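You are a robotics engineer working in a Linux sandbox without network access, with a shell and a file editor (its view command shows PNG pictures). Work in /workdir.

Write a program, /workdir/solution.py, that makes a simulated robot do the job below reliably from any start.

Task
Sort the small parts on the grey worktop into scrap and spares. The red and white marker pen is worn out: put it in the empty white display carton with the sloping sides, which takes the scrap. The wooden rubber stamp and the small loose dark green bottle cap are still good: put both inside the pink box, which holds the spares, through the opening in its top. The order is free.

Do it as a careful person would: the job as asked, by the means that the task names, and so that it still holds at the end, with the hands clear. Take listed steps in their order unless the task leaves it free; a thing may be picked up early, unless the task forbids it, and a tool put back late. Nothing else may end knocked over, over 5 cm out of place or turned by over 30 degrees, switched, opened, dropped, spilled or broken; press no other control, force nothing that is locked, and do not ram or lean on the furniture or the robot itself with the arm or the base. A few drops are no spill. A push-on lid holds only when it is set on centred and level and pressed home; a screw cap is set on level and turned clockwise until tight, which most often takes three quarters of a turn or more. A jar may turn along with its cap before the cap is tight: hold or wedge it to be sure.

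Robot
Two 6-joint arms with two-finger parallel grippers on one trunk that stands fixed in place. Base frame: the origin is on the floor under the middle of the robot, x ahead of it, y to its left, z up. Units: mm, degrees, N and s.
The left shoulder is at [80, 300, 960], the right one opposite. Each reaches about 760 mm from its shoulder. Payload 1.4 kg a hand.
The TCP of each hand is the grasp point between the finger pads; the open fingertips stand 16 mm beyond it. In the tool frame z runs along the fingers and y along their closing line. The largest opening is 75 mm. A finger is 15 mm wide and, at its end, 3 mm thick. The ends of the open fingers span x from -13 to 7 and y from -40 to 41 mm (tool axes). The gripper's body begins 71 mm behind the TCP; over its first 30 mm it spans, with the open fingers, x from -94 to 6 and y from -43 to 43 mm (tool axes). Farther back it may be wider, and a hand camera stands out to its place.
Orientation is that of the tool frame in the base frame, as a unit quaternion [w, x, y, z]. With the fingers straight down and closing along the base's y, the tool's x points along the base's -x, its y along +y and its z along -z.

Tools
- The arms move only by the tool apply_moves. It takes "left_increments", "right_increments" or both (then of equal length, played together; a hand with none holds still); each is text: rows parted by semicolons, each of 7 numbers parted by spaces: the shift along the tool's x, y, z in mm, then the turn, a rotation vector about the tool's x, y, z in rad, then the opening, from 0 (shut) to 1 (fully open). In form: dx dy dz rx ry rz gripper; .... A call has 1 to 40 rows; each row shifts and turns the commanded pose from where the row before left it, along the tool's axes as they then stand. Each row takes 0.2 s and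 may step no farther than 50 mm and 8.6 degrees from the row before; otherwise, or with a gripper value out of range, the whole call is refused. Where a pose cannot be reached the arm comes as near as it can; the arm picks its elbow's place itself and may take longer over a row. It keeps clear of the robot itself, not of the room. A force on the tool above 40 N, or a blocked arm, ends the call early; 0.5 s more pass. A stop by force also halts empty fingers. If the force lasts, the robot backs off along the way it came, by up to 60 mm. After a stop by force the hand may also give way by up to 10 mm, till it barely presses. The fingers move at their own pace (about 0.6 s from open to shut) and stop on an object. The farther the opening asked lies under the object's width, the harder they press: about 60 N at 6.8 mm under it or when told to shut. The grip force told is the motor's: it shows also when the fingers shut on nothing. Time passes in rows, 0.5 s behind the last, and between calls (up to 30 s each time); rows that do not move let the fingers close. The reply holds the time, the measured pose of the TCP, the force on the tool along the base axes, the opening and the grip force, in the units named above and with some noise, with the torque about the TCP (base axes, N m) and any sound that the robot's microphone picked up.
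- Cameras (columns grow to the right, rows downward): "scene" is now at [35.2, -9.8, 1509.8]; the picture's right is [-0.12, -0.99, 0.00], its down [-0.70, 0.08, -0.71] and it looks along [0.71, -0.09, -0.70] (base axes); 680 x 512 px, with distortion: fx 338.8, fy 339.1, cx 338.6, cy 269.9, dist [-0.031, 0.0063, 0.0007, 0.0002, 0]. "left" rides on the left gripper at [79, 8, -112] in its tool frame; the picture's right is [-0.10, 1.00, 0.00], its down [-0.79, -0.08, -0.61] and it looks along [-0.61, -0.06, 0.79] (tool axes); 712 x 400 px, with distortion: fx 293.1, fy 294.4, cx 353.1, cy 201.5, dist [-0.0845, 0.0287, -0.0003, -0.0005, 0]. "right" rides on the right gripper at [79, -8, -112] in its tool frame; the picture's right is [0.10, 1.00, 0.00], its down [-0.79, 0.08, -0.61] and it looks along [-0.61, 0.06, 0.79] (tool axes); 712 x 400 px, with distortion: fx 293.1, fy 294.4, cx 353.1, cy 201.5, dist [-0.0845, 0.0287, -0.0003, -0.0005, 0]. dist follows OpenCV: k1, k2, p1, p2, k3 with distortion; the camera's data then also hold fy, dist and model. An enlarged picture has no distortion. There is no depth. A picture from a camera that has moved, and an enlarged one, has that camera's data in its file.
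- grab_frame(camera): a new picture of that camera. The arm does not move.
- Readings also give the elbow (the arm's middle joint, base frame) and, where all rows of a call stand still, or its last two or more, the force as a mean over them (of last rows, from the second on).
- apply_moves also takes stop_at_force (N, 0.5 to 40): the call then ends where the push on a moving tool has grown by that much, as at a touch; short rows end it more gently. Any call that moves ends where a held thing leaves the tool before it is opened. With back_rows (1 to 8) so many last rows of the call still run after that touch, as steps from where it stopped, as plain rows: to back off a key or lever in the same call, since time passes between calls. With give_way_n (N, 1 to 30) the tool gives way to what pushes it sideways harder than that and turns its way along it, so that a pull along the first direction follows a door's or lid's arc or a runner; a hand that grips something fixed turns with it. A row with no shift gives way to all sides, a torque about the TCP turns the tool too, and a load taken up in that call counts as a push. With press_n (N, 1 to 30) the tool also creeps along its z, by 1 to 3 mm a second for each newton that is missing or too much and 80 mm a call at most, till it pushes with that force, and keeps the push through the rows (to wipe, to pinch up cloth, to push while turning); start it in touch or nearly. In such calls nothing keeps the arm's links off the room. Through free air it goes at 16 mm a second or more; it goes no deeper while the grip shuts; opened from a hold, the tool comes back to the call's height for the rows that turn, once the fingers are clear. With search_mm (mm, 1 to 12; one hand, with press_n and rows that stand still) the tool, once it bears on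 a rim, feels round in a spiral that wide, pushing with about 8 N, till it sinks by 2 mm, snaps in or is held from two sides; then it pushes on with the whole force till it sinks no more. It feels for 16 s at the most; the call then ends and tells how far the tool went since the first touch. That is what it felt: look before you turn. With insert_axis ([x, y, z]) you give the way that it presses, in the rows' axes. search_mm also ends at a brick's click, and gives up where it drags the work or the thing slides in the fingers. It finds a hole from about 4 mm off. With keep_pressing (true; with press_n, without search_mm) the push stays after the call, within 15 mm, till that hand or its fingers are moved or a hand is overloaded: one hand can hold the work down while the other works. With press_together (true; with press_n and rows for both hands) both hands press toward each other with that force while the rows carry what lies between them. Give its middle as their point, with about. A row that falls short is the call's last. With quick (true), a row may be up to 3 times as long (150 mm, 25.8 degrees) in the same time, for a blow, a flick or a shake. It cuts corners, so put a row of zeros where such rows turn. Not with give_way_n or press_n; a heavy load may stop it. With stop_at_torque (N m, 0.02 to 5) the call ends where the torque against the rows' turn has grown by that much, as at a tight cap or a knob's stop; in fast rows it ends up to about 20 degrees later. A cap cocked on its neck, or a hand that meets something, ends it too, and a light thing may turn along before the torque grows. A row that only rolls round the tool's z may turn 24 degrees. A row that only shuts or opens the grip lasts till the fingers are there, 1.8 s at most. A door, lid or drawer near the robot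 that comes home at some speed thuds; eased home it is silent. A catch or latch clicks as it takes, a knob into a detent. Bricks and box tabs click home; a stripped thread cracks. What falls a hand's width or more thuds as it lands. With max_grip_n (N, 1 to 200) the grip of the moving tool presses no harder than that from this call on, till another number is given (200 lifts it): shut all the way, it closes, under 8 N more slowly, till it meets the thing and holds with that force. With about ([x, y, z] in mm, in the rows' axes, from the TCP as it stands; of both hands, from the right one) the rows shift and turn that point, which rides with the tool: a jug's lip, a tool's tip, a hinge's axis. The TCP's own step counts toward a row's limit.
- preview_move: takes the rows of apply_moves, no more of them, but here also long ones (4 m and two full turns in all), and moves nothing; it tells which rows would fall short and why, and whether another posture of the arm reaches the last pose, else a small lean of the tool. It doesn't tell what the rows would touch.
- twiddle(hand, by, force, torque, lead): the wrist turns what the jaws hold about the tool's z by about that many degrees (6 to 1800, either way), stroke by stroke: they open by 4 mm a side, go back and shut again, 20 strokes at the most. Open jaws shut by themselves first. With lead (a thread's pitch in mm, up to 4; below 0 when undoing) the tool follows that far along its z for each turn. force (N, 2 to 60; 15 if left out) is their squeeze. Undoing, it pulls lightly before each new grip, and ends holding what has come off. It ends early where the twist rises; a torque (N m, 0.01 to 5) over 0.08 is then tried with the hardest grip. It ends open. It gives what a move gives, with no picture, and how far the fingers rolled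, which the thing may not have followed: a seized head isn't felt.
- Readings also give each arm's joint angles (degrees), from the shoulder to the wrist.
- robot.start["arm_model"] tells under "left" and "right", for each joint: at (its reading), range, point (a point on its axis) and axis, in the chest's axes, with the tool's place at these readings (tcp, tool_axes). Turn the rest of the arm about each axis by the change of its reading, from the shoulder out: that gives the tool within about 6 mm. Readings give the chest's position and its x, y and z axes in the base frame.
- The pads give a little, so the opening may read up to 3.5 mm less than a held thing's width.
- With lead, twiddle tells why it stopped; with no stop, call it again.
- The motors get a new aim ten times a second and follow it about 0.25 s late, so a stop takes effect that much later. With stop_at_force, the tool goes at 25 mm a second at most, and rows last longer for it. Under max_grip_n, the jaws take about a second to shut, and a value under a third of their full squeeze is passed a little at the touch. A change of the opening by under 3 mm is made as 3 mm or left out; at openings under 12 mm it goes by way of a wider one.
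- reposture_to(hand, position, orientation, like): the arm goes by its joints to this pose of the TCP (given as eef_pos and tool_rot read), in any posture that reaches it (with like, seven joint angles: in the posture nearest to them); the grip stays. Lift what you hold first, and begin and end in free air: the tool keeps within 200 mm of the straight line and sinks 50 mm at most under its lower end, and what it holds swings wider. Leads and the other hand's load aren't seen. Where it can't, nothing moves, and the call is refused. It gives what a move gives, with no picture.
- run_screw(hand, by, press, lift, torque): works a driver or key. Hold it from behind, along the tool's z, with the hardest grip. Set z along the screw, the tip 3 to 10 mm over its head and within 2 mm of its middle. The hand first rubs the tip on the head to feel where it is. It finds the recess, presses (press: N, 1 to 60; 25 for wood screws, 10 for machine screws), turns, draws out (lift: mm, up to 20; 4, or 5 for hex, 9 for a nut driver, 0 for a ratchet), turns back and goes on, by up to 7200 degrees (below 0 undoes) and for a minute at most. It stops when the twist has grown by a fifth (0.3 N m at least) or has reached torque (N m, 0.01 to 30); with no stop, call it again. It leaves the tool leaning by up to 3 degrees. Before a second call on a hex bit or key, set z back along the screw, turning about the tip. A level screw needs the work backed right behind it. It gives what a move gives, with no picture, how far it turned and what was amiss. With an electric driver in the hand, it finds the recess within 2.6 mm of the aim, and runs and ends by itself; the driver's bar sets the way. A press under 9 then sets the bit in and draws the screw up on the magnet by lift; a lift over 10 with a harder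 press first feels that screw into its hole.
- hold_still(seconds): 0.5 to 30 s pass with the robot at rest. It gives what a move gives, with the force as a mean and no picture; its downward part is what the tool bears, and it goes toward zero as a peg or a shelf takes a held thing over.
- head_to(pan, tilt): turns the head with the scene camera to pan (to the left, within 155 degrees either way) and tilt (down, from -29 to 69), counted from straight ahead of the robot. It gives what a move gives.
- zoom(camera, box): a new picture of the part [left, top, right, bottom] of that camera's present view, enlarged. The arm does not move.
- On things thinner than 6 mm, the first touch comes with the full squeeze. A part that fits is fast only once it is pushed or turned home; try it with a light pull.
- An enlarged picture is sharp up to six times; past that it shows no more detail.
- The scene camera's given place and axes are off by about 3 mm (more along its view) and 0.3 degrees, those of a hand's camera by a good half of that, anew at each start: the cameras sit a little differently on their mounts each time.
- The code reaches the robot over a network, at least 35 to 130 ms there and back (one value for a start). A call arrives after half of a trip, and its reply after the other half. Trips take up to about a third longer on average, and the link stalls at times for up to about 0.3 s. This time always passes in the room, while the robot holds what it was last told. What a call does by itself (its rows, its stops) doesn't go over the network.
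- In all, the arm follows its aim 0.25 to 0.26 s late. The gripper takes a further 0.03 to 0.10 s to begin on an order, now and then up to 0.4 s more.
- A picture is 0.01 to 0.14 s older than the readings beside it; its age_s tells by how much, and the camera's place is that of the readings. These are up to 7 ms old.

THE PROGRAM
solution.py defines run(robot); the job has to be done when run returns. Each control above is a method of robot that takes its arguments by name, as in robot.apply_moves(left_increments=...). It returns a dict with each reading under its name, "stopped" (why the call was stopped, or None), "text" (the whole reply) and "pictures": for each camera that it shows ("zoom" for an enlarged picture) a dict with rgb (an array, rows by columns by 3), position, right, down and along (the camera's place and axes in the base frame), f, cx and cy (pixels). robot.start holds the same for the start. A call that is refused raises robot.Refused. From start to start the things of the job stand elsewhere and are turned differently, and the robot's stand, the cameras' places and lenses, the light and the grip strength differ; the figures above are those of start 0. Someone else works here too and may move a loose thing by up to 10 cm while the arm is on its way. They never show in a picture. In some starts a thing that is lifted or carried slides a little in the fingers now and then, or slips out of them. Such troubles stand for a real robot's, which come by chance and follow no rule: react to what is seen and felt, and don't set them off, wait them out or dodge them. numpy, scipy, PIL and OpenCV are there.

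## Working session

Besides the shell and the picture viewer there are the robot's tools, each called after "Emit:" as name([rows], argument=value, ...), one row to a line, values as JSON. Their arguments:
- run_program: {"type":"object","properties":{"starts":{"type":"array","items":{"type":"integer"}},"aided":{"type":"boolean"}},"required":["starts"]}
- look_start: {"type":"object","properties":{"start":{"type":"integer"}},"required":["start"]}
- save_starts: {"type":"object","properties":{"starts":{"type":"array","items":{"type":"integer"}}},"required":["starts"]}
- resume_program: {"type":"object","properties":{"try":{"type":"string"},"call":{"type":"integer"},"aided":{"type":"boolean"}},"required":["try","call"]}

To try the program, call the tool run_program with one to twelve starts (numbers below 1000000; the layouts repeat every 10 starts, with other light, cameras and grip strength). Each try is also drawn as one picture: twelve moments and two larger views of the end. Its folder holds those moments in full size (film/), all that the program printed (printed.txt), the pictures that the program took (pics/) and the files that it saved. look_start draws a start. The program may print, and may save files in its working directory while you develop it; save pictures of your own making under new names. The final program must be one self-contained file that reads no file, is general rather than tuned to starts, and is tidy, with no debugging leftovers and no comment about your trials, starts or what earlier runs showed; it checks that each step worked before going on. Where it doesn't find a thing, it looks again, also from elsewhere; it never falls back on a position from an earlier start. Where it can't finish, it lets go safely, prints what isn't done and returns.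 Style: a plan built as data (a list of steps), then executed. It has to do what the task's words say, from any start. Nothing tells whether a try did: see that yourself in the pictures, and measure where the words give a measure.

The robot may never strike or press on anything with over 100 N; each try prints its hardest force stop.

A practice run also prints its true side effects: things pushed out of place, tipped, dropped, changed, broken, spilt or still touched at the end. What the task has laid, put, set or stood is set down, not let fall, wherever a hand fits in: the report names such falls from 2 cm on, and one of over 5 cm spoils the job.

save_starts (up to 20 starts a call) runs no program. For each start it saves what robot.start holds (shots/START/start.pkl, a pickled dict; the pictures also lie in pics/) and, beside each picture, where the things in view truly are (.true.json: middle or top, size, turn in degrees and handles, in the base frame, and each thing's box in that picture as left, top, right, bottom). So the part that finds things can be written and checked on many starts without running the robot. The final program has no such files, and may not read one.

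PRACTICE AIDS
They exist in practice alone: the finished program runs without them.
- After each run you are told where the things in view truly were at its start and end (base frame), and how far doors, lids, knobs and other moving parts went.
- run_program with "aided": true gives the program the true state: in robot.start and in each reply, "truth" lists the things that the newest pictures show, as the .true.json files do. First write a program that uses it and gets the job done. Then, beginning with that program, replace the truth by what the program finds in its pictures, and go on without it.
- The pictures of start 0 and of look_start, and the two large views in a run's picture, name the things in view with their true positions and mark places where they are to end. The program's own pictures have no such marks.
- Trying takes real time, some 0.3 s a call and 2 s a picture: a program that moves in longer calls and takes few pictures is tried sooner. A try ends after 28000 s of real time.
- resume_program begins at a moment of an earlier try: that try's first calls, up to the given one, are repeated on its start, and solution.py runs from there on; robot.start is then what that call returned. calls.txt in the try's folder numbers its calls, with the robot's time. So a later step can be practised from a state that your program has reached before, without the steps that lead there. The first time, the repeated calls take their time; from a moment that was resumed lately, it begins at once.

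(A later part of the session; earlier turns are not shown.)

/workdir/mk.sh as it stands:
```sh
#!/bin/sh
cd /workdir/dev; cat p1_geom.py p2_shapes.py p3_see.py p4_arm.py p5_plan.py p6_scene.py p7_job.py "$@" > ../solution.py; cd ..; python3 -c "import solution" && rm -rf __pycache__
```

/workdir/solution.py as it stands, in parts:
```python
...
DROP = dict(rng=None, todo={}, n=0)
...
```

```bash
cd /workdir && cat dev/p6_scene.py dev/p7_job.py
```

```text
# ---------------------------------------------------------------- where the things are

# How far the hand may be from where it is thought to be, as spreads for a Freedom.
WIDE, NEAR, CLOSE = ((mm,) * 3 + (degrees,) * 3 for mm, degrees in ((9, 3), (4, 1.2), (2, 0.6)))
HEAD_POSES = [(0, 48), (-25, 50), (25, 50)]
LIKELY, CLEAR = 1.25, 1.6  # how well a thing has to fit a picture to count as found, and to be beyond doubt
ENOUGH = {BOX: 1.55, CARTON: 1.35, STAMP: 1.8, CAP: 1.8, PEN: 1.75}  # and how well to end the search for it


class Scene:
    """Where the things are, kept up to date from the pictures. A held thing is not among them."""

    def __init__(self, robot):
        self.robot, self.things, self.rng = robot, {}, np.random.default_rng(0)
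        self.head = self.whole = self.wide = None

    def turn_head(self, head):
        if head != self.head:
            self.robot.head_to(pan=head[0], tilt=head[1])
            self.whole, self.head = View(self.robot.grab_frame(camera="scene")["pictures"]["scene"]), head
        self.wide = self.zoom(np.array([590.0, head[0] * 9.0, TOP]), 0.58, self.wide and self.wide.grey)

    def zoom(self, point, half_width, grey):
        """An enlarged picture round a point; its half width is given as a tangent."""
        half = self.whole.focal[0] * half_width * np.array([1, 0.753])
        centre = np.clip(self.whole.project(point[None])[0], half, self.whole.rgb.shape[1::-1] - half)
        box = [int(value) for value in (*(centre - half), *(centre + half))]
        return View(self.robot.zoom(camera="scene", box=box)["pictures"]["zoom"], grey)

    def move(self, shape, pose):
        """Notes a thing's new pose; what is in a container goes along with it."""
        for part in PARTS:
            if PARTS[part].home is shape and is_home(part, self.things):
                self.things[part] = pose @ invert(self.things[shape]) @ self.things[part]
        self.things[shape] = pose

    @staticmethod
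    def spot(view, shape, guess, known):
        """Looks for a thing in a picture, first where it is guessed to be. Gives how well it fits, and its pose."""
        screens = screens_of(known, shape)
        places = [(shape.rests[:1], WORK_AREA, TOP), (shape.rests[1:], WORK_AREA, TOP)]
        if shape in PARTS and BOX in known:
            on_top = [(middle - 80, middle + 80) for middle in known[BOX][:2, 3]]
            places.insert(1, (shape.rests, on_top, TOP + BOX.corners[:, 2].max()))
        found = [(0.0, None) if guess is None else settle(view, shape, guess, screens)]
        for rests, area, level in places:
            if max(quality for quality, _ in found) < ENOUGH[shape]:
                found += [settle(view, shape, pose, screens)
                          for _, pose in search(view, shape, rests, area, level, screens)
                          if level == TOP or lies_over(middle_of(shape, pose)[None], BOX, known[BOX])]
        return max(found, key=lambda entry: entry[0])

    def find(self, shape, known):
        """Spots a thing with the head camera, and then once more in an enlarged picture of that place."""
        quality, pose = self.spot(self.wide, shape, self.things.get(shape), known)
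        if quality > LIKELY - 0.4:
            close = self.zoom(middle_of(shape, pose), max(0.17, shape.radius / 400), self.wide.grey)
            closer, pose = self.spot(close, shape, pose, known)
            quality = max(quality, closer)
        return quality, pose

    def survey(self, shapes):
        """Finds the things anew, from other head poses too if need be. Those that are not found are forgotten.

        What was put into a container may be hidden there, and stays there unless it clearly shows elsewhere."""
        seen = {}
        for head in HEAD_POSES:
            self.turn_head(head)
            for shape in [shape for shape in shapes if shape not in seen]:
                put_away = is_home(shape, self.things)
                quality, pose = self.find(shape, seen)
                if quality > (CLEAR if put_away else LIKELY):
                    self.move(shape, pose)
                if quality > LIKELY or put_away:
                    seen[shape] = self.things[shape]
            if len(seen) == len(shapes):
                break
        self.things.clear()
        self.things.update(seen)

    def look(self, arm, target, spread):
        """Finds from the hand's picture where the hand and its load truly are, unless the target is not met.

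        Gives the picture, the things that are met in their places, and those that plainly are not there."""
        view = View(self.robot.grab_frame(camera=arm.side)["pictures"][arm.side], arm.grey)
        arm.grey, arm.read = view.grey, view.pose @ invert(arm.mount)
        view.pose = arm.pose @ arm.mount
        view.cover(fingers(arm.width) + PALM, arm.pose)
        if arm.holding:
            self.look_at_load(arm, view)
            view.cover(arm.holding.solids, arm.pose @ invert(arm.grip))
        camera = Freedom(view.pose, spread, arm.pose[:3, 3])
        align(view, camera, self.things, self.rng)
        freedoms = {shape: Freedom(pose, on_level(2.0, 1.0)) for shape, pose in self.things.items()}
        support = fit_edges(view, camera, freedoms)
        met, gone = set(), set()
        for shape, (share, count) in support.items():
            marks = Marks(shape, freedoms[shape].fitted(), camera.fitted()[:3, 3], screens_of(self.things, shape))
            if shape in PARTS and marks.tint(view, camera.fitted()) < 0.12:
                share = 0.0
            if share >= 0.45 and count >= 12:
                met.add(shape)
            if share < 0.25 and count >= 50:
                gone.add(shape)
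        if target in met or (met and target is None):
            view.pose = camera.fitted()
            arm.correct(view.pose @ invert(arm.mount))
            for shape in [shape for shape in SHAPES if shape in met]:
                self.move(shape, freedoms[shape].fitted())
        return view, met, gone

    def look_at_load(self, arm, view):
        """Finds how the held thing sits in the fingers: it may have slid or turned."""
        load = invert(arm.grip)
        screens = [(shape.solids, invert(arm.pose) @ pose) for shape, pose in self.things.items()]
        for spread in ((2.5, 1.0, 2.5, 1.5, 5.0, 1.5), (7.0, 1.5, 7.0, 4.0, 15.0, 4.0)):
            camera = Freedom(arm.mount, spread, np.zeros(3))
            align(view, camera, {arm.holding: load}, self.rng, screens)
            share, count = fit_edges(view, camera, {arm.holding: Freedom(load, FIXED)}, screens)[arm.holding]
            if share >= 0.6 and count >= 30:
                arm.grip = arm.grip @ camera.fitted() @ invert(arm.mount)
                break

    def scout(self, arm, shapes):
        """Looks for things with a hand's camera."""
        view, _, _ = self.look(arm, None, WIDE)
        for shape in shapes:
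            quality, pose = self.spot(view, shape, None, self.things)
            if quality > CLEAR:
                self.things[shape] = pose


# ---------------------------------------------------------------- doing it

TALLEST = CARTON.corners[:, 2].max()
MOST_PLANS = 20
MOST_SETBACKS = 8  # with one thing, before it is given up
MOST_PUTS = 3      # tries with one grip, before the thing is set down to be taken anew


class Trouble(Exception):
    """A step has not worked; the plan has to be made anew."""


class Job:
    def __init__(self, robot):
        self.arms = {side: Arm(robot, side) for side in ("left", "right")}
        self.scene, self.ground = Scene(robot), Ground()
        self.things = self.scene.things
        self.queried = set()  # things beside the present step that have been looked for again
        self.puts = 0         # tries at setting down the thing that is held
        self.setbacks = dict.fromkeys(PARTS, 0)

    def planner(self, holder=None):
        return Planner(list(self.arms.values()), self.things, self.ground, holder)

    # ---- moving

    @staticmethod
    def body(arm):
        """Points on the hand and its load, in the tool frame."""
        load = [carry(invert(arm.grip), arm.holding.hull)] if arm.holding else []
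        return np.vstack([*hand_points(arm.opening), *load])

    def need(self, arm, terrain, poses, margin):
        """How far each pose must rise for the hand and its load to keep the margin."""
        return terrain.lifts(poses, self.body(arm), [(margin, margin)])[0]

    @staticmethod
    def go(arm, path, **options):
        stopped = arm.follow(path, **options)
        if stopped:
            raise Trouble(f"the {arm.side} arm was stopped: {stopped}")

    def travel(self, arm, goal, above):
        """Rises, crosses over the things and at least that high over the worktop, and comes down to the goal."""
        terrain, start = self.planner().terrain(), arm.pose
        lowest = max(start[2, 3], goal[2, 3])
        for height in np.arange(lowest, max(lowest + 1, TOP + 250), 10.0):
            up, down = (arm.climb(pose, height - pose[2, 3]) for pose in (start, goal))
            across = arm.swing(up[-1], down[-1])
            if (carry(across, self.body(arm))[..., 2].min() > TOP + above + arm.doubt * (above > 0)
                    and self.need(arm, terrain, across, arm.doubt + 4).max() < 4):
                break
        for leg in (up, across, down[::-1]):
            if np.abs(difference(leg[0], leg[-1])).max() > 0.5:
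                self.go(arm, leg[1:])

    def park(self, arm):
        if np.abs(difference(arm.pose, arm.parked)).max() > 25:
            self.travel(arm, arm.parked, 0 if arm.holding else TALLEST)

    def hover(self, arm, goal, terrain, margin):
        """The lowest pose over the goal that keeps the margin."""
        return arm.within_reach(shift(z=max(self.need(arm, terrain, goal, margin)[0], 25)) @ goal)

    def viewpoint(self, arm, goal, middle):
        """A pose above and behind the goal from which the hand's camera sees that point well."""
        terrain = self.planner().terrain()
        back = -unit((goal @ arm.mount)[:3, 2] * (1, 1, 0))
        options = []
        for distance in np.arange(20, 181, 20):
            pose = self.hover(arm, shift(*back * distance) @ goal, terrain, arm.doubt)
            _, down, ahead = carry(invert(pose @ arm.mount), middle[None])[0]
            options.append((max(abs(down) / ahead, 0.38) + distance / 5000, pose))
        return min(options, key=lambda option: option[0])[1]

    def creep(self, arm, goal):
        """Goes over the goal and straight down to it, in short moves that each make up for the last one's miss."""
        height = arm.pose[2, 3] - goal[2, 3]
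        stages = [(rise, 1.2) for rise in np.linspace(height, 0, int(abs(height) / 14) + 2)]
        stages += [(0, tolerance) for tolerance in (1.5, 2, 2.5, 3, 4, 4)]
        for rise, tolerance in stages:
            pose = arm.within_reach(shift(z=rise) @ goal) if rise > 14 else shift(z=rise) @ goal
            if np.abs(difference(arm.pose, pose)).max() > tolerance and arm.inch(pose, stop_at_force=22):
                break
        miss = difference(arm.pose, goal)
        if np.hypot(*miss[:2]) > 5 or abs(miss[2]) > 9:
            raise Trouble(f"the {arm.side} hand does not get to its goal")

    # ---- checking

    @staticmethod
    def feel(arm):
        """Rests the arm, and tells whether the thing that it held has slipped out."""
        arm.rest()
        slipped = arm.holding and arm.width < PARTS[arm.holding].width / 2
        if slipped:
            print(f"the {arm.holding.name} has slipped out")
            arm.holding = None
        return slipped

    def check(self, arm, target, spread):
        """Makes sure that the load is still held, and that the target and what is near the hand are in place."""
        if self.feel(arm):
            raise Trouble(f"the {arm.side} hand is empty")
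        _, met, gone = self.scene.look(arm, target, spread)
        if target in gone or (target and target not in met and spread is not CLOSE):
            raise Trouble(f"the {target.name} is not where it was")
        for shape in gone - self.queried if spread is not CLOSE else ():
            near = np.linalg.norm(self.things[shape][:2, 3] - arm.pose[:2, 3]) < shape.radius + 200
            if near and not is_home(shape, self.things):
                self.queried.add(shape)
                raise Trouble(f"the {shape.name} may have been moved")

    def missing(self):
        held = [arm.holding for arm in self.arms.values()]
        return [shape for shape in SHAPES if shape not in self.things and shape not in held]

    def take_stock(self):
        """Clears the view and finds all things that are not in a hand; with the hands' cameras if need be."""
        for arm in self.arms.values():
            self.feel(arm)
            self.park(arm)
        self.scene.survey([shape for shape in SHAPES if shape in self.things or shape in self.missing()])
        self.ground.extend(self.things)
        for arm in self.arms.values():
            for lookout in arm.lookouts:
                if self.missing() and not arm.holding:
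                    self.travel(arm, self.hover(arm, lookout, self.planner().terrain(), arm.doubt), TALLEST)
                    arm.rest()
                    self.scene.scout(arm, self.missing())
                    self.ground.extend(self.things)
            self.park(arm)

    # ---- the steps

    def sight(self, arm, goal, target, above):
        """Goes to where the hand's camera has the goal before it, and finds where the hand truly is."""
        middle = self.things[target][:3, 3] if target else goal[:3, 3]
        self.travel(arm, self.viewpoint(arm, goal, middle), above)
        self.check(arm, target, WIDE if arm.doubt > 20 else NEAR)
        arm.doubt = 20

    def hover_over(self, arm, goal, target):
        self.travel(arm, self.hover(arm, goal, self.planner().terrain(), 14), 0)
        self.check(arm, target, NEAR)

    def lower(self, arm, goal, target):
        """Brings the hand down to goal(), which follows the target as the hand's camera sees it."""
        pose = goal()
        if arm.pose[2, 3] - pose[2, 3] > 18:
            self.creep(arm, shift(z=14) @ pose)
            self.check(arm, target, CLOSE)
            pose = goal()
        self.creep(arm, pose)
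        self.check(arm, target, CLOSE)

    def renew(self, arm, step):
        renewed = self.planner().renew(arm, step)
        if renewed is None:
            raise Trouble(f"the {arm.side} hand cannot take the {step.shape.name}")
        return renewed

    def take(self, arm, step):
        shape, part = step.shape, PARTS[step.shape]
        arm.set_jaws(part.open_to_take)
        step = self.renew(arm, step)
        self.sight(arm, self.things[shape] @ step.grasp, shape, TALLEST)
        step = self.renew(arm, step)
        self.hover_over(arm, self.things[shape] @ step.grasp, shape)
        self.lower(arm, lambda: self.things[shape] @ step.grasp, shape)
        arm.set_jaws(0, max_grip_n=part.squeeze)
        if not part.width - 7 < arm.width < part.width + 4:
            arm.set_jaws(part.open_to_take)
            raise Trouble(f"the {shape.name} was not caught")
        arm.holding, arm.origin, self.puts = shape, self.things.pop(shape), 0
        grip = invert(arm.origin) @ arm.pose
        arm.grip = grip @ shift(y=(invert(grip) @ step.grasp)[1, 3])  # the jaws draw the thing to their middle

    def put(self, arm, step):
        def goal(steady):
            pose = self.planner().release(arm, step, steady)
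            if pose is None:
                raise Trouble(f"the {arm.side} hand cannot set the {step.shape.name} down there")
            return pose

        container = step.container
        self.puts += 1
        self.sight(arm, goal(0), container, container.corners[:, 2].max() if container else 0)
        self.hover_over(arm, goal(0.03), container)
        self.lower(arm, lambda: goal(0.4), container)
        self.let_go(arm, container)

    def let_go(self, arm, container):
        shape, arm.holding = arm.holding, None
        self.things[shape] = come_to_rest(shape, arm.pose @ invert(arm.grip), container)
        arm.set_jaws(PARTS[shape].open_to_leave)
        self.go(arm, arm.climb(arm.pose, 45), pace=12, keep_lag=True)

    def confirm(self, step):
        """Makes sure that the thing is where it was put, and that the rest of the plan still holds."""
        expected = dict(self.things)
        self.take_stock()
        if step.container and not is_home(step.shape, self.things):
            raise Trouble(f"the {step.shape.name} is not in the {step.container.name}")
        for shape, pose in expected.items():
            if not is_home(shape, self.things) and not lies_at(shape, pose, self.things):
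                raise Trouble(f"the {shape.name} is not where it was")

    def carry_out(self, step):
        arm = self.arms[step.side]
        try:
            if not arm.holding:
                self.take(arm, step)
            self.put(arm, step)
            arm.mishaps.clear()
            self.queried.clear()
            self.confirm(step)
        except Trouble:
            arm.mishaps.append(arm.pose)
            self.setbacks[step.shape] += 1
            raise

    # ---- the whole job

    def undone(self):
        return [shape for shape in PARTS if not is_home(shape, self.things)]

    def make_plan(self):
        """The list of steps that is called for now."""
        holder = next((arm for arm in self.arms.values() if arm.holding), None)
        planner = self.planner(holder)
        shapes = [shape for shape in self.undone()
                  if {shape, PARTS[shape].home} <= planner.things.keys() and self.setbacks[shape] < MOST_SETBACKS]
        if holder is None:
            return planner.plan(shapes)
        plan = planner.plan(shapes) if holder.holding in shapes and self.puts < MOST_PUTS else []
        return plan or [step for step in [planner.set_aside()] if step]

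    def withdraw(self, arm):
        """Sets down what the hand still holds, and takes the hand away."""
        if arm.holding and not self.feel(arm):
            step = self.planner(arm).set_aside()
            goal = (step.goal if step else arm.origin) @ arm.grip
            self.travel(arm, self.hover(arm, goal, self.planner().terrain(), 14), 0)
            arm.follow([goal], pace=8, stop_at_force=15)
            self.let_go(arm, None)
        self.park(arm)


def run(robot):
    job = Job(robot)
    for _ in range(MOST_PLANS):
        try:
            job.take_stock()
            plan = job.make_plan()
            for step in plan:
                job.carry_out(step)
            if not plan or not job.undone():
                break
        except (Trouble, robot.Refused) as trouble:
            print(f"Planning anew: {trouble}")
    for arm in job.arms.values():
        try:
            job.withdraw(arm)
        except (Trouble, robot.Refused) as trouble:
            print(f"Not done: the {arm.side} hand is not clear: {trouble}")
    for shape in job.undone():
        print(f"Not done: the {shape.name} is not seen in the {PARTS[shape].home.name}")
```

```bash
cd /workdir && ls runs/016_start102 runs/016_start102/film && tail -40 runs/016_start102/log.txt | cut -c1-260; echo; tail -30 runs/016_start107/log.txt | cut -c1-260; cat dev/dbg.py dev/sv.py
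```

```text
runs/016_start102:
calls.txt
film
film.png
log.txt
look01.jpg
look02.jpg
look03.jpg
look04.jpg
look05.jpg
look06.jpg
look07.jpg
look08.jpg
look09.jpg
look10.jpg
look11.jpg
look12.jpg
look13.jpg
look14.jpg
look15.jpg
look16.jpg
look17.jpg
look18.jpg
look19.jpg
look20.jpg
look21.jpg
look22.jpg
look23.jpg
look24.jpg
look25.jpg
looks.pkl
pics
printed.txt
sent.pkl
solution.py

runs/016_start102/film:
00_0s.png
01_21s.png
02_55s.png
03_92s.png
04_134s.png
05_168s.png
06_225s.png
07_278s.png
08_333s.png
09_424s.png
10_505s.png
11_615s.png
  look 11 left rubber stamp True [516.  194.  967.5] tilt 60 az 37 yz 0 step [ 0.5  1.6 -1.3  0.5  0.6  0.6] box 0.78/84 c0.87 sta 0.81/112 c0.96 
  creep miss [-0.8  0.5  1.6 -0.  -0.   0. ] lag [-0.8  2.  -5.6  0.1  0.4 -0. ] F [-0.4, -0.6, 2.3]
  look 12 left rubber stamp True [515.8 192.1 942.5] tilt 60 az 37 yz 0 step [ 0.1 -0.1  0.1  0.2  0.   0.2] box 0.79/101 c0.78 sta 0.83/178 c0.87 
  creep miss [-0.8  0.8  1.9  0.1  0.2 -0. ] lag [ 2.6  1.3 -0.9  0.1  0.   0.1] F [-3.6, 1.7, -0.3]
  look 13 left rubber stamp True [516.7 192.6 928.2] tilt 60 az 36 yz 0 step [-0.2  0.6  0.1  0.1 -0.2 -0.1] box 0.91/88 c0.68 sta 0.84/190 c0.83 
  took call 113 width 30.0 grip [-2.4  2.8 58.4] tilt 60 az -50 yz 0
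  DROP rubber stamp [ 517.6  173.  1014.4] tilt 53 az 40 yz 15
Planning anew: the left arm was stopped: the held thing left the tool
the rubber stamp has slipped out
  survey box [630.  27. 870.] -93 up1.0 1.88 | carton [ 583. -189.  870.] -174 up1.0 1.58 | cap [ 452. -248.  870.] 0 up1.0 1.96 | pen [ 593. -179.  882.] -61 up1.0 1.86 missing ['rubber stamp']
  look 14 left None True [ 408.4  121.6 1058.7] tilt 17 az -17 yz -2 step [ 0.7  0.5 -7.7  2.1 -0.  -0.6] box 0.95/144 c0.88 car 0.85/331 c0.66 cap 1.00/97 c0.88 pen 0.95/186 c0.92 
  glimpse 14 False stamp 0.91 (array([ 604., -385.,  894.]), np.float64(-0.3))
  look 15 left None True [ 525.5  237.7 1046.4] tilt 24 az -10 yz 17 step [-1.8 -0.5 -0.7  2.4  0.8  0.6] box 0.89/134 c0.65 car 0.81/162 c0.54 cap 1.00/96 c0.81 pen 0.94/134 c0.72 
  glimpse 15 False stamp 0.62 (array([ 554., -327.,  909.]), np.float64(1.0))
  look 16 right None True [ 411.4 -122.3 1065.7] tilt 20 az 18 yz 3 step [ 1.4 -0.9 -0.6 -1.6 -0.2 -0.4] box 0.97/182 c0.85 car 0.81/269 c0.94 cap 1.00/54 c0.88 pen 0.95/191 c0.90 
  glimpse 16 False stamp 0.00 (array([ 584., -333.,  909.]), np.float64(1.0))
  look 17 right None True [ 531.3 -240.6 1050.7] tilt 24 az 13 yz -16 step [ 1.4 -0.9  2.8 -1.   0.8 -0.3] box 0.87/106 c0.63 car 0.79/281 c0.92 pen 0.98/189 c0.98 
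  glimpse 17 False stamp 0.84 (array([775., 212., 901.]), np.float64(-0.0))
STEP call 156 bottle cap right pink box cost 17.2
  look 18 right bottle cap True [ 404.3 -257.2  925.6] tilt 50 az 7 yz 0 step [-3.3 -1.7  1.4  0.  -0.6 -0.2] box 0.89/224 c0.80 car 0.68/123 c0.86 cap 0.99/96 c0.70 
  look 19 right bottle cap True [ 449.5 -250.3  932.8] tilt 45 az 7 yz 0 step [ 0.1 -0.  -0.2 -0.   0.1 -0.2] box 0.91/247 c0.78 car 0.71/139 c0.55 cap 1.00/96 c0.75 pen 0.50/8 c0.00 
  creep miss [ 0.5  0.1  1.6  0.  -0.3  0. ] lag [ 1.4  1.9  7.9  0.2 -1.1  0.3] F [0.0, -0.4, -2.1]
  look 20 right bottle cap True [ 446.9 -249.4  909.8] tilt 44 az 7 yz 0 step [-0.1 -0.2 -0.3 -0.1  0.1 -0.1] box 0.84/194 c0.82 car 0.73/106 c0.57 cap 0.98/96 c0.58 
  creep miss [-0.9 -0.3  0.5 -0.1  0.  -0. ] lag [-2.3  0.7 -3.5 -0.1  0.5  0.4] F [0.0, 0.5, 3.5]
  look 21 right bottle cap True [ 448.7 -248.3  897.1] tilt 45 az 7 yz 0 step [ 0.2  0.8  0.2  0.  -0.   0. ] box 0.94/115 c0.85 car 0.68/62 c0.56 cap 0.86/96 c0.52 
  took call 177 width 23.0 grip [-5.6 -0.7 25.2] tilt 44 az 7 yz 0
  DROP bottle cap [ 494.2 -167.5  981.8] tilt 47 az -29 yz -13
Planning anew: the right arm was stopped: the held thing left the tool
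the bottle cap has slipped out
  survey box [630.  27. 870.] -93 up1.0 1.88 | carton [ 585. -192.  870.] -174 up1.0 1.51 | cap [ 493. -202.  882.] 88 up0.0 1.85 | pen [ 593. -179.  882.] -61 up1.0 1.85 missing ['rubber stamp']
  look 22 left None True [ 408.4  120.8 1066.3] tilt 19 az -22 yz -4 step [ 2.1 -0.9  0.7 -1.2 -2.4  0.4] box 0.93/164 c0.89 car 0.83/331 c0.58 cap 0.96/98 c0.82 pen 0.94/187 c0.90 
  glimpse 22 False stamp 0.96 (array([ 613., -386.,  901.]), np.float64(0.0))
  look 23 left None True [ 537.1  238.5 1043.7] tilt 20 az -10 yz 14 step [ 8.4  0.6  3.9  3.1  3.4 -0.3] box 0.92/125 c0.69 car 0.81/114 c-0.39 cap 0.94/96 c0.78 pen 0.97/96 c0.61 
  glimpse 23 False stamp 0.28 (array([340.,  39., 909.]), np.float64(1.0))
  look 24 right None True [ 409.1 -119.9 1064.1] tilt 19 az 23 yz 4 step [ 0.3  2.7 -1.9  0.2 -0.7  0.1] box 0.99/149 c0.84 car 0.73/298 c0.91 cap 0.98/95 c0.67 pen 0.96/191 c0.90 
  glimpse 24 False stamp 0.01 (array([ 596., -332.,  909.]), np.float64(1.0))
  look 25 right None True [ 534.7 -240.9 1038.9] tilt 23 az 14 yz -15 step [ 3.  -1.8  0.6 -0.9  0.9 -0.1] box 0.83/140 c0.59 car 0.84/278 c0.86 cap 1.00/97 c0.79 pen 0.98/189 c0.97 
  glimpse 25 False stamp 0.00 False
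Not done: the bottle cap is not seen in the pink box
Not done: the rubber stamp is not seen in the pink box

  glimpse 21 False stamp 1.23 (array([437., 311., 886.]), np.float64(0.0))
  look 22 left None True [ 525.1  238.5 1046.1] tilt 23 az -17 yz 14 step [-3.3 -0.6 -3.7 -0.6 -1.8  0. ] box 0.92/167 c0.95 car 0.88/67 c0.64 cap 1.00/96 c0.73 
  glimpse 22 False stamp 0.64 (array([ 505., -448.,  909.]), np.float64(1.0))
  look 23 right None True [ 404.5 -120.5 1068.1] tilt 18 az 27 yz 5 step [-3.3  0.9  2.7  0.6  0.4  1.5] box 0.96/171 c0.73 car 0.80/255 c0.84 cap 1.00/96 c0.75 
  glimpse 23 False stamp 0.74 (array([428., 277., 901.]), np.float64(-0.0))
  look 24 right None True [ 532.1 -234.8 1045.2] tilt 23 az 21 yz -13 step [ 2.3  4.7 -2.1  1.5  1.5  1. ] box 0.72/115 c0.49 car 0.77/255 c0.39 cap 1.00/96 c0.58 pen 1.00/67 c0.87 
  glimpse 24 False stamp 0.69 (array([341., -34., 894.]), np.float64(-0.3))
STEP call 179 bottle cap left pink box cost 7.2
  look 25 left bottle cap True [ 462.7 -101.5  918.6] tilt 44 az -38 yz 0 step [-1.  -1.3 -1.6  0.5  0.3 -0.4] box 0.77/26 c0.69 car 0.74/68 c0.49 cap 0.93/96 c0.59 
  look 26 left bottle cap True [ 491.5 -130.2  936.6] tilt 45 az -39 yz 0 step [-1.4 -2.   0.1  0.1 -0.3 -0.4] car 0.73/69 c0.25 cap 0.99/96 c0.87 
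  creep miss [ 0.2 -1.  -0.8 -0.  -0.2  0.1] lag [ 1.1 -0.5  3.3 -0.4 -0.6 -0.1] F [2.6, -3.7, 0.1]
  look 27 left bottle cap True [ 493.3 -125.6  905.9] tilt 44 az -38 yz 0 step [-0.   0.4 -0.6  0.2  0.1  0. ] car 0.82/61 c0.18 cap 0.88/96 c0.74 
  creep miss [-0.3  0.6 -1.3  0.1  0.1  0. ] lag [-0.9  1.3 -9.6  0.6  0.6 -0.1] F [-1.1, 0.8, 1.2]
  look 28 left bottle cap True [ 494.3 -127.   893.3] tilt 44 az -38 yz 0 step [0.7 0.4 0.6 0.  0.2 0. ] car 0.89/53 c0.32 cap 0.81/95 c0.59 
  took call 201 width 22.8 grip [-3.5  2.7 19.1] tilt 44 az -37 yz 0
  look 29 left pink box True [527.9 136.  962.6] tilt 29 az -49 yz 3 step [2.7 0.6 1.6 0.  0.8 0.5] box 0.86/157 c1.00 car 0.73/57 c0.56 load 0.67/42 [ 0.5 -0.9  0.3  0.3 -0.9 -0.1]
  DROP bottle cap [535.8 120.9 976.6] tilt 40 az -79 yz -8
Planning anew: the left arm was stopped: the held thing left the tool
the bottle cap has slipped out
  survey box [577. 100. 870.] 126 up1.0 1.89 | carton [ 644. -126.  870.] 75 up1.0 1.57 | pen [ 649. -107.  882.] 173 up1.0 1.79 missing ['rubber stamp', 'bottle cap']
  look 30 left None True [ 411.7  123.  1070.2] tilt 18 az -25 yz -4 step [ 3.3  0.4  4.1 -0.3  0.7  0.1] box 0.75/216 c0.93 car 0.75/310 c0.72 
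  glimpse 30 False stamp 1.23 (array([436., 302., 886.]), np.float64(0.0)) | cap 0.07 (array([636., 396., 882.]), np.float64(-0.0))
  look 31 left None True [ 526.5  238.  1043.4] tilt 23 az -17 yz 14 step [-2.4 -1.9 -5.  -0.6 -1.1 -0.2] box 0.87/164 c0.91 car 0.88/62 c0.66 
  glimpse 31 False stamp 0.63 (array([ 503., -428.,  909.]), np.float64(1.0)) | cap 0.00 False
  look 32 right None True [ 408.7 -128.5 1066.4] tilt 20 az 18 yz 3 step [ 0.1 -7.2 -0.1 -1.9  0.2 -0.4] box 0.95/205 c0.79 car 0.74/267 c0.75 
  glimpse 32 False stamp 1.33 (array([430., 354., 909.]), np.float64(1.0)) | cap 0.04 (array([639., 414., 882.]), np.float64(-0.0))
  look 33 right None True [ 529.  -231.7 1049.3] tilt 23 az 19 yz -13 step [ 0.3  7.4 -0.8  1.4  0.9  0.6] box 0.78/123 c0.50 car 0.80/258 c0.35 pen 0.93/70 c0.85 
  glimpse 33 False stamp 0.77 (array([336., -25., 894.]), np.float64(-0.3)) | cap 0.00 False
Not done: the bottle cap is not seen in the pink box
Not done: the rubber stamp is not seen in the pink box


import pickle, time, builtins
def print(*a):
    with open('log.txt', 'a') as f: builtins.print(*a, file=f)
def heading(pose): return np.degrees(np.arctan2(pose[1, 0] - pose[0, 1], pose[0, 0] + pose[1, 1]))
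def gam(im, g=0.65): return (255 * (np.clip(im, 0, 255) / 255.) ** g).astype('uint8')
def draw(view, things, cam):
    im = gam(view.rgb)
    im[(view.margin > 0) & (view.margin < 1.5)] = (255, 255, 0)
    for sh, T in things.items():
        m = Marks(sh, T, cam[:3, 3], screens_of(things, sh), sh.grain / 3)
        for u in view.project(m.edges, cam):
            if abs(u).max() < 5000: cv2.circle(im, tuple(int(v) for v in np.round(u)), 1, (0, 255, 0), -1)
    return im
np.set_printoptions(suppress=True, precision=1, linewidth=200)
def desc(T):
    z = T[:3, 2]; return '%s tilt %d az %d yz %d' % (T[:3, 3].round(1), np.degrees(np.arccos(np.clip(-z[2], -1, 1))), np.degrees(np.arctan2(z[1], z[0])), np.degrees(np.arcsin(np.clip(T[2, 1], -1, 1))))
COUNT = [0]; LOOKS = []; FITS = []; LASTVIEW = [None]
_fit = fit_edges
def fit_edges(view, camera, things, *a, **k):
    r = _fit(view, camera, things, *a, **k); FITS.append((camera, things, r)); return r
_look = Scene.look
def look(self, arm, target, spread):
    before = dict(things=dict((k.name, v) for k, v in self.things.items()), offset=arm.offset, twist=arm.twist, grip=arm.grip, holding=arm.holding and arm.holding.name, side=arm.side, target=target and target.name, spread=spread, mount=arm.mount, grey=arm.grey, width=arm.width)
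    FITS.clear()
    view, met, gone = _look(self, arm, target, spread); cam, fr, sup = FITS[-1]; COUNT[0] += 1; LASTVIEW[0] = view
    ok = target in met or bool(met and target is None)
    before['reply'] = self.robot.last_frame; LOOKS.append(before)
    print('  look', COUNT[0], arm.side, target and target.name, ok, desc(arm.pose), 'step', cam.step.round(1), ' '.join('%s %.2f/%d c%.2f' % (sh.name.split()[1][:3], *x, Marks(sh, fr[sh].fitted(), cam.fitted()[:3, 3], screens_of(self.things, sh)).colour_match(view, cam.fitted()[None], 1)[0]) for sh, x in sup.items() if x[1] > 5),
          ('load %.2f/%d %s' % (*FITS[-2][2][arm.holding], FITS[-2][0].step.round(1))) if arm.holding else '')
    things = {sh: f.fitted() for sh, f in fr.items()}
    if arm.holding: things[arm.holding] = cam.fitted() @ invert(arm.mount) @ invert(arm.grip)
    cv2.imwrite('look%02d.jpg' % COUNT[0], draw(view, things, cam.fitted())[..., ::-1])
    return view, met, gone
Scene.look = look
class Spy:
    def __init__(self, robot): self._r = robot; self.start = robot.start; self.Refused = robot.Refused; self.n = 0
    def __getattr__(self, name):
        f = getattr(self._r, name)
        def call(**kw):
            r = f(**kw); self.n += 1; self.last = r
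            if name == 'grab_frame': self.last_frame = r
            if r.get('stopped'): print('  STOP call', self.n, r['stopped'])
            return r
        return call

def wrap(cls, name, before=None, after=None):
    f = getattr(cls, name)
    def g(self, *a, **k):
        if before: before(self, *a, **k)
        r = f(self, *a, **k)
        if after: after(self, r, *a, **k)
        return r
    setattr(cls, name, g)
wrap(Job, 'carry_out', lambda j, st: print('STEP call', j.scene.robot.n, st.shape.name, st.side, st.container and st.container.name, 'cost %.1f' % st.cost))
wrap(Job, 'take', None, lambda j, r, arm, st: print('  took call', j.scene.robot.n, 'width', arm.width, 'grip', desc(arm.grip)))
wrap(Job, 'creep', None, lambda j, r, arm, goal: print('  creep miss', difference(arm.pose, goal).round(1), 'lag', difference(arm.read, arm.aim).round(1), 'F', j.scene.robot.last.get(arm.side + '_contact_force')))
wrap(Job, 'lower', None, lambda j, r, arm, goal, t: arm.holding and print('  release: lowest %.1f' % (carry(arm.pose @ invert(arm.grip), arm.holding.corners)[:, 2].min() - TOP), desc(arm.pose)))
wrap(Scene, 'survey', None, lambda s, r, shapes: print('  survey', ' | '.join('%s %s %.0f up%.1f %.2f' % (sh.name.split()[1], T[:3, 3].round(), heading(T), T[2, 2], QUAL.get(sh, 0)) for sh, T in s.things.items()), 'missing', [x.name for x in shapes if x not in s.things]))
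QUAL = {}; SPOT = {}
wrap(Scene, 'find', None, lambda s, r, shape, *a, **k: QUAL.__setitem__(shape, r[0]))
_spot = Scene.spot
def spot(view, shape, *a): SPOT[shape] = r = _spot(view, shape, *a); return r
Scene.spot = staticmethod(spot)
def after_glimpse(s, r, arm, shapes):
    print('  glimpse', COUNT[0], all(sh in s.things for sh in shapes), ' | '.join('%s %.2f %s' % (sh.name.split()[1], SPOT[sh][0], SPOT[sh][1] is not None and (middle_of(sh, SPOT[sh][1]).round(), SPOT[sh][1][2, 2].round(1))) for sh in shapes))
    cv2.imwrite('look%02d.jpg' % COUNT[0], draw(LASTVIEW[0], {**s.things, **{sh: SPOT[sh][1] for sh in shapes if SPOT[sh][1] is not None}}, LASTVIEW[0].pose)[..., ::-1])
wrap(Scene, 'scout', None, after_glimpse)
SENT = []
wrap(Arm, 'send', None, lambda a, r, aims, **k: SENT.append((a.side, len(aims), a.inverse(a.seen(aims[-1]))[0], a.inverse(a.pose)[0], a.robot.last[a.side + '_joint angles'], a.robot.last['time_s'], k)))
_run = run
def run(robot):
    try: _run(Spy(robot))
    finally: pickle.dump(LOOKS, open('looks.pkl', 'wb')); pickle.dump(SENT, open('sent.pkl', 'wb'))
"""offline survey on stored zooms: sv.py DIR wide_no shape close_no"""
import sys,glob,json,time
exec(''.join(open(f'/workdir/dev/{f}.py').read() for f in ['p1_geom','p2_shapes','p3_see','p4_arm','p5_plan','p6_scene']))
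from PIL import Image
np.set_printoptions(suppress=True,precision=2,linewidth=200)
def load(f):
    d=json.load(open(f[:-4]+'.json')); d['rgb']=np.array(Image.open(f).convert('RGB')); return d
def surveys(d):
    out=[]
    for f in sorted(glob.glob(d+'/pics/*_zoom.png')):
        if json.load(open(f[:-4]+'.json'))['f']<700: out.append([])
        out[-1].append(f)
    return out
if __name__=='__main__':
    fs=surveys(sys.argv[1])[int(sys.argv[2])]; wide=View(load(fs[0])); closes=[View(load(f),wide.grey) for f in fs[1:]]; known={}
    for sh in SHAPES:
        t0=time.time(); q,T=Scene.spot(wide,sh,None,known)
        if T is None: print(sh.name,'none'); continue
        c=min(closes,key=lambda v:np.linalg.norm(v.project(middle_of(sh,T)[None])[0]-np.array(v.rgb.shape[1::-1])/2)); t1=time.time()
        q2,T2=Scene.spot(c,sh,T,known); known[sh]=T2
        print(sh.name,'%.2f'%q,middle_of(sh,T).round(),T[2,2].round(1),'| %.2f'%q2,middle_of(sh,T2).round(),T2[2,2].round(1),'%.0f+%.0fs'%(t1-t0,time.time()-t1))
```

```bash
cd /workdir && ./mk.sh dbg.py && grep -c "DROP" solution.py; tail -5 solution.py
```

```text
0
wrap(Arm, 'send', None, lambda a, r, aims, **k: SENT.append((a.side, len(aims), a.inverse(a.seen(aims[-1]))[0], a.inverse(a.pose)[0], a.robot.last[a.side + '_joint angles'], a.robot.last['time_s'], k)))
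_run = run
def run(robot):
    try: _run(Spy(robot))
    finally: pickle.dump(LOOKS, open('looks.pkl', 'wb')); pickle.dump(SENT, open('sent.pkl', 'wb'))
```

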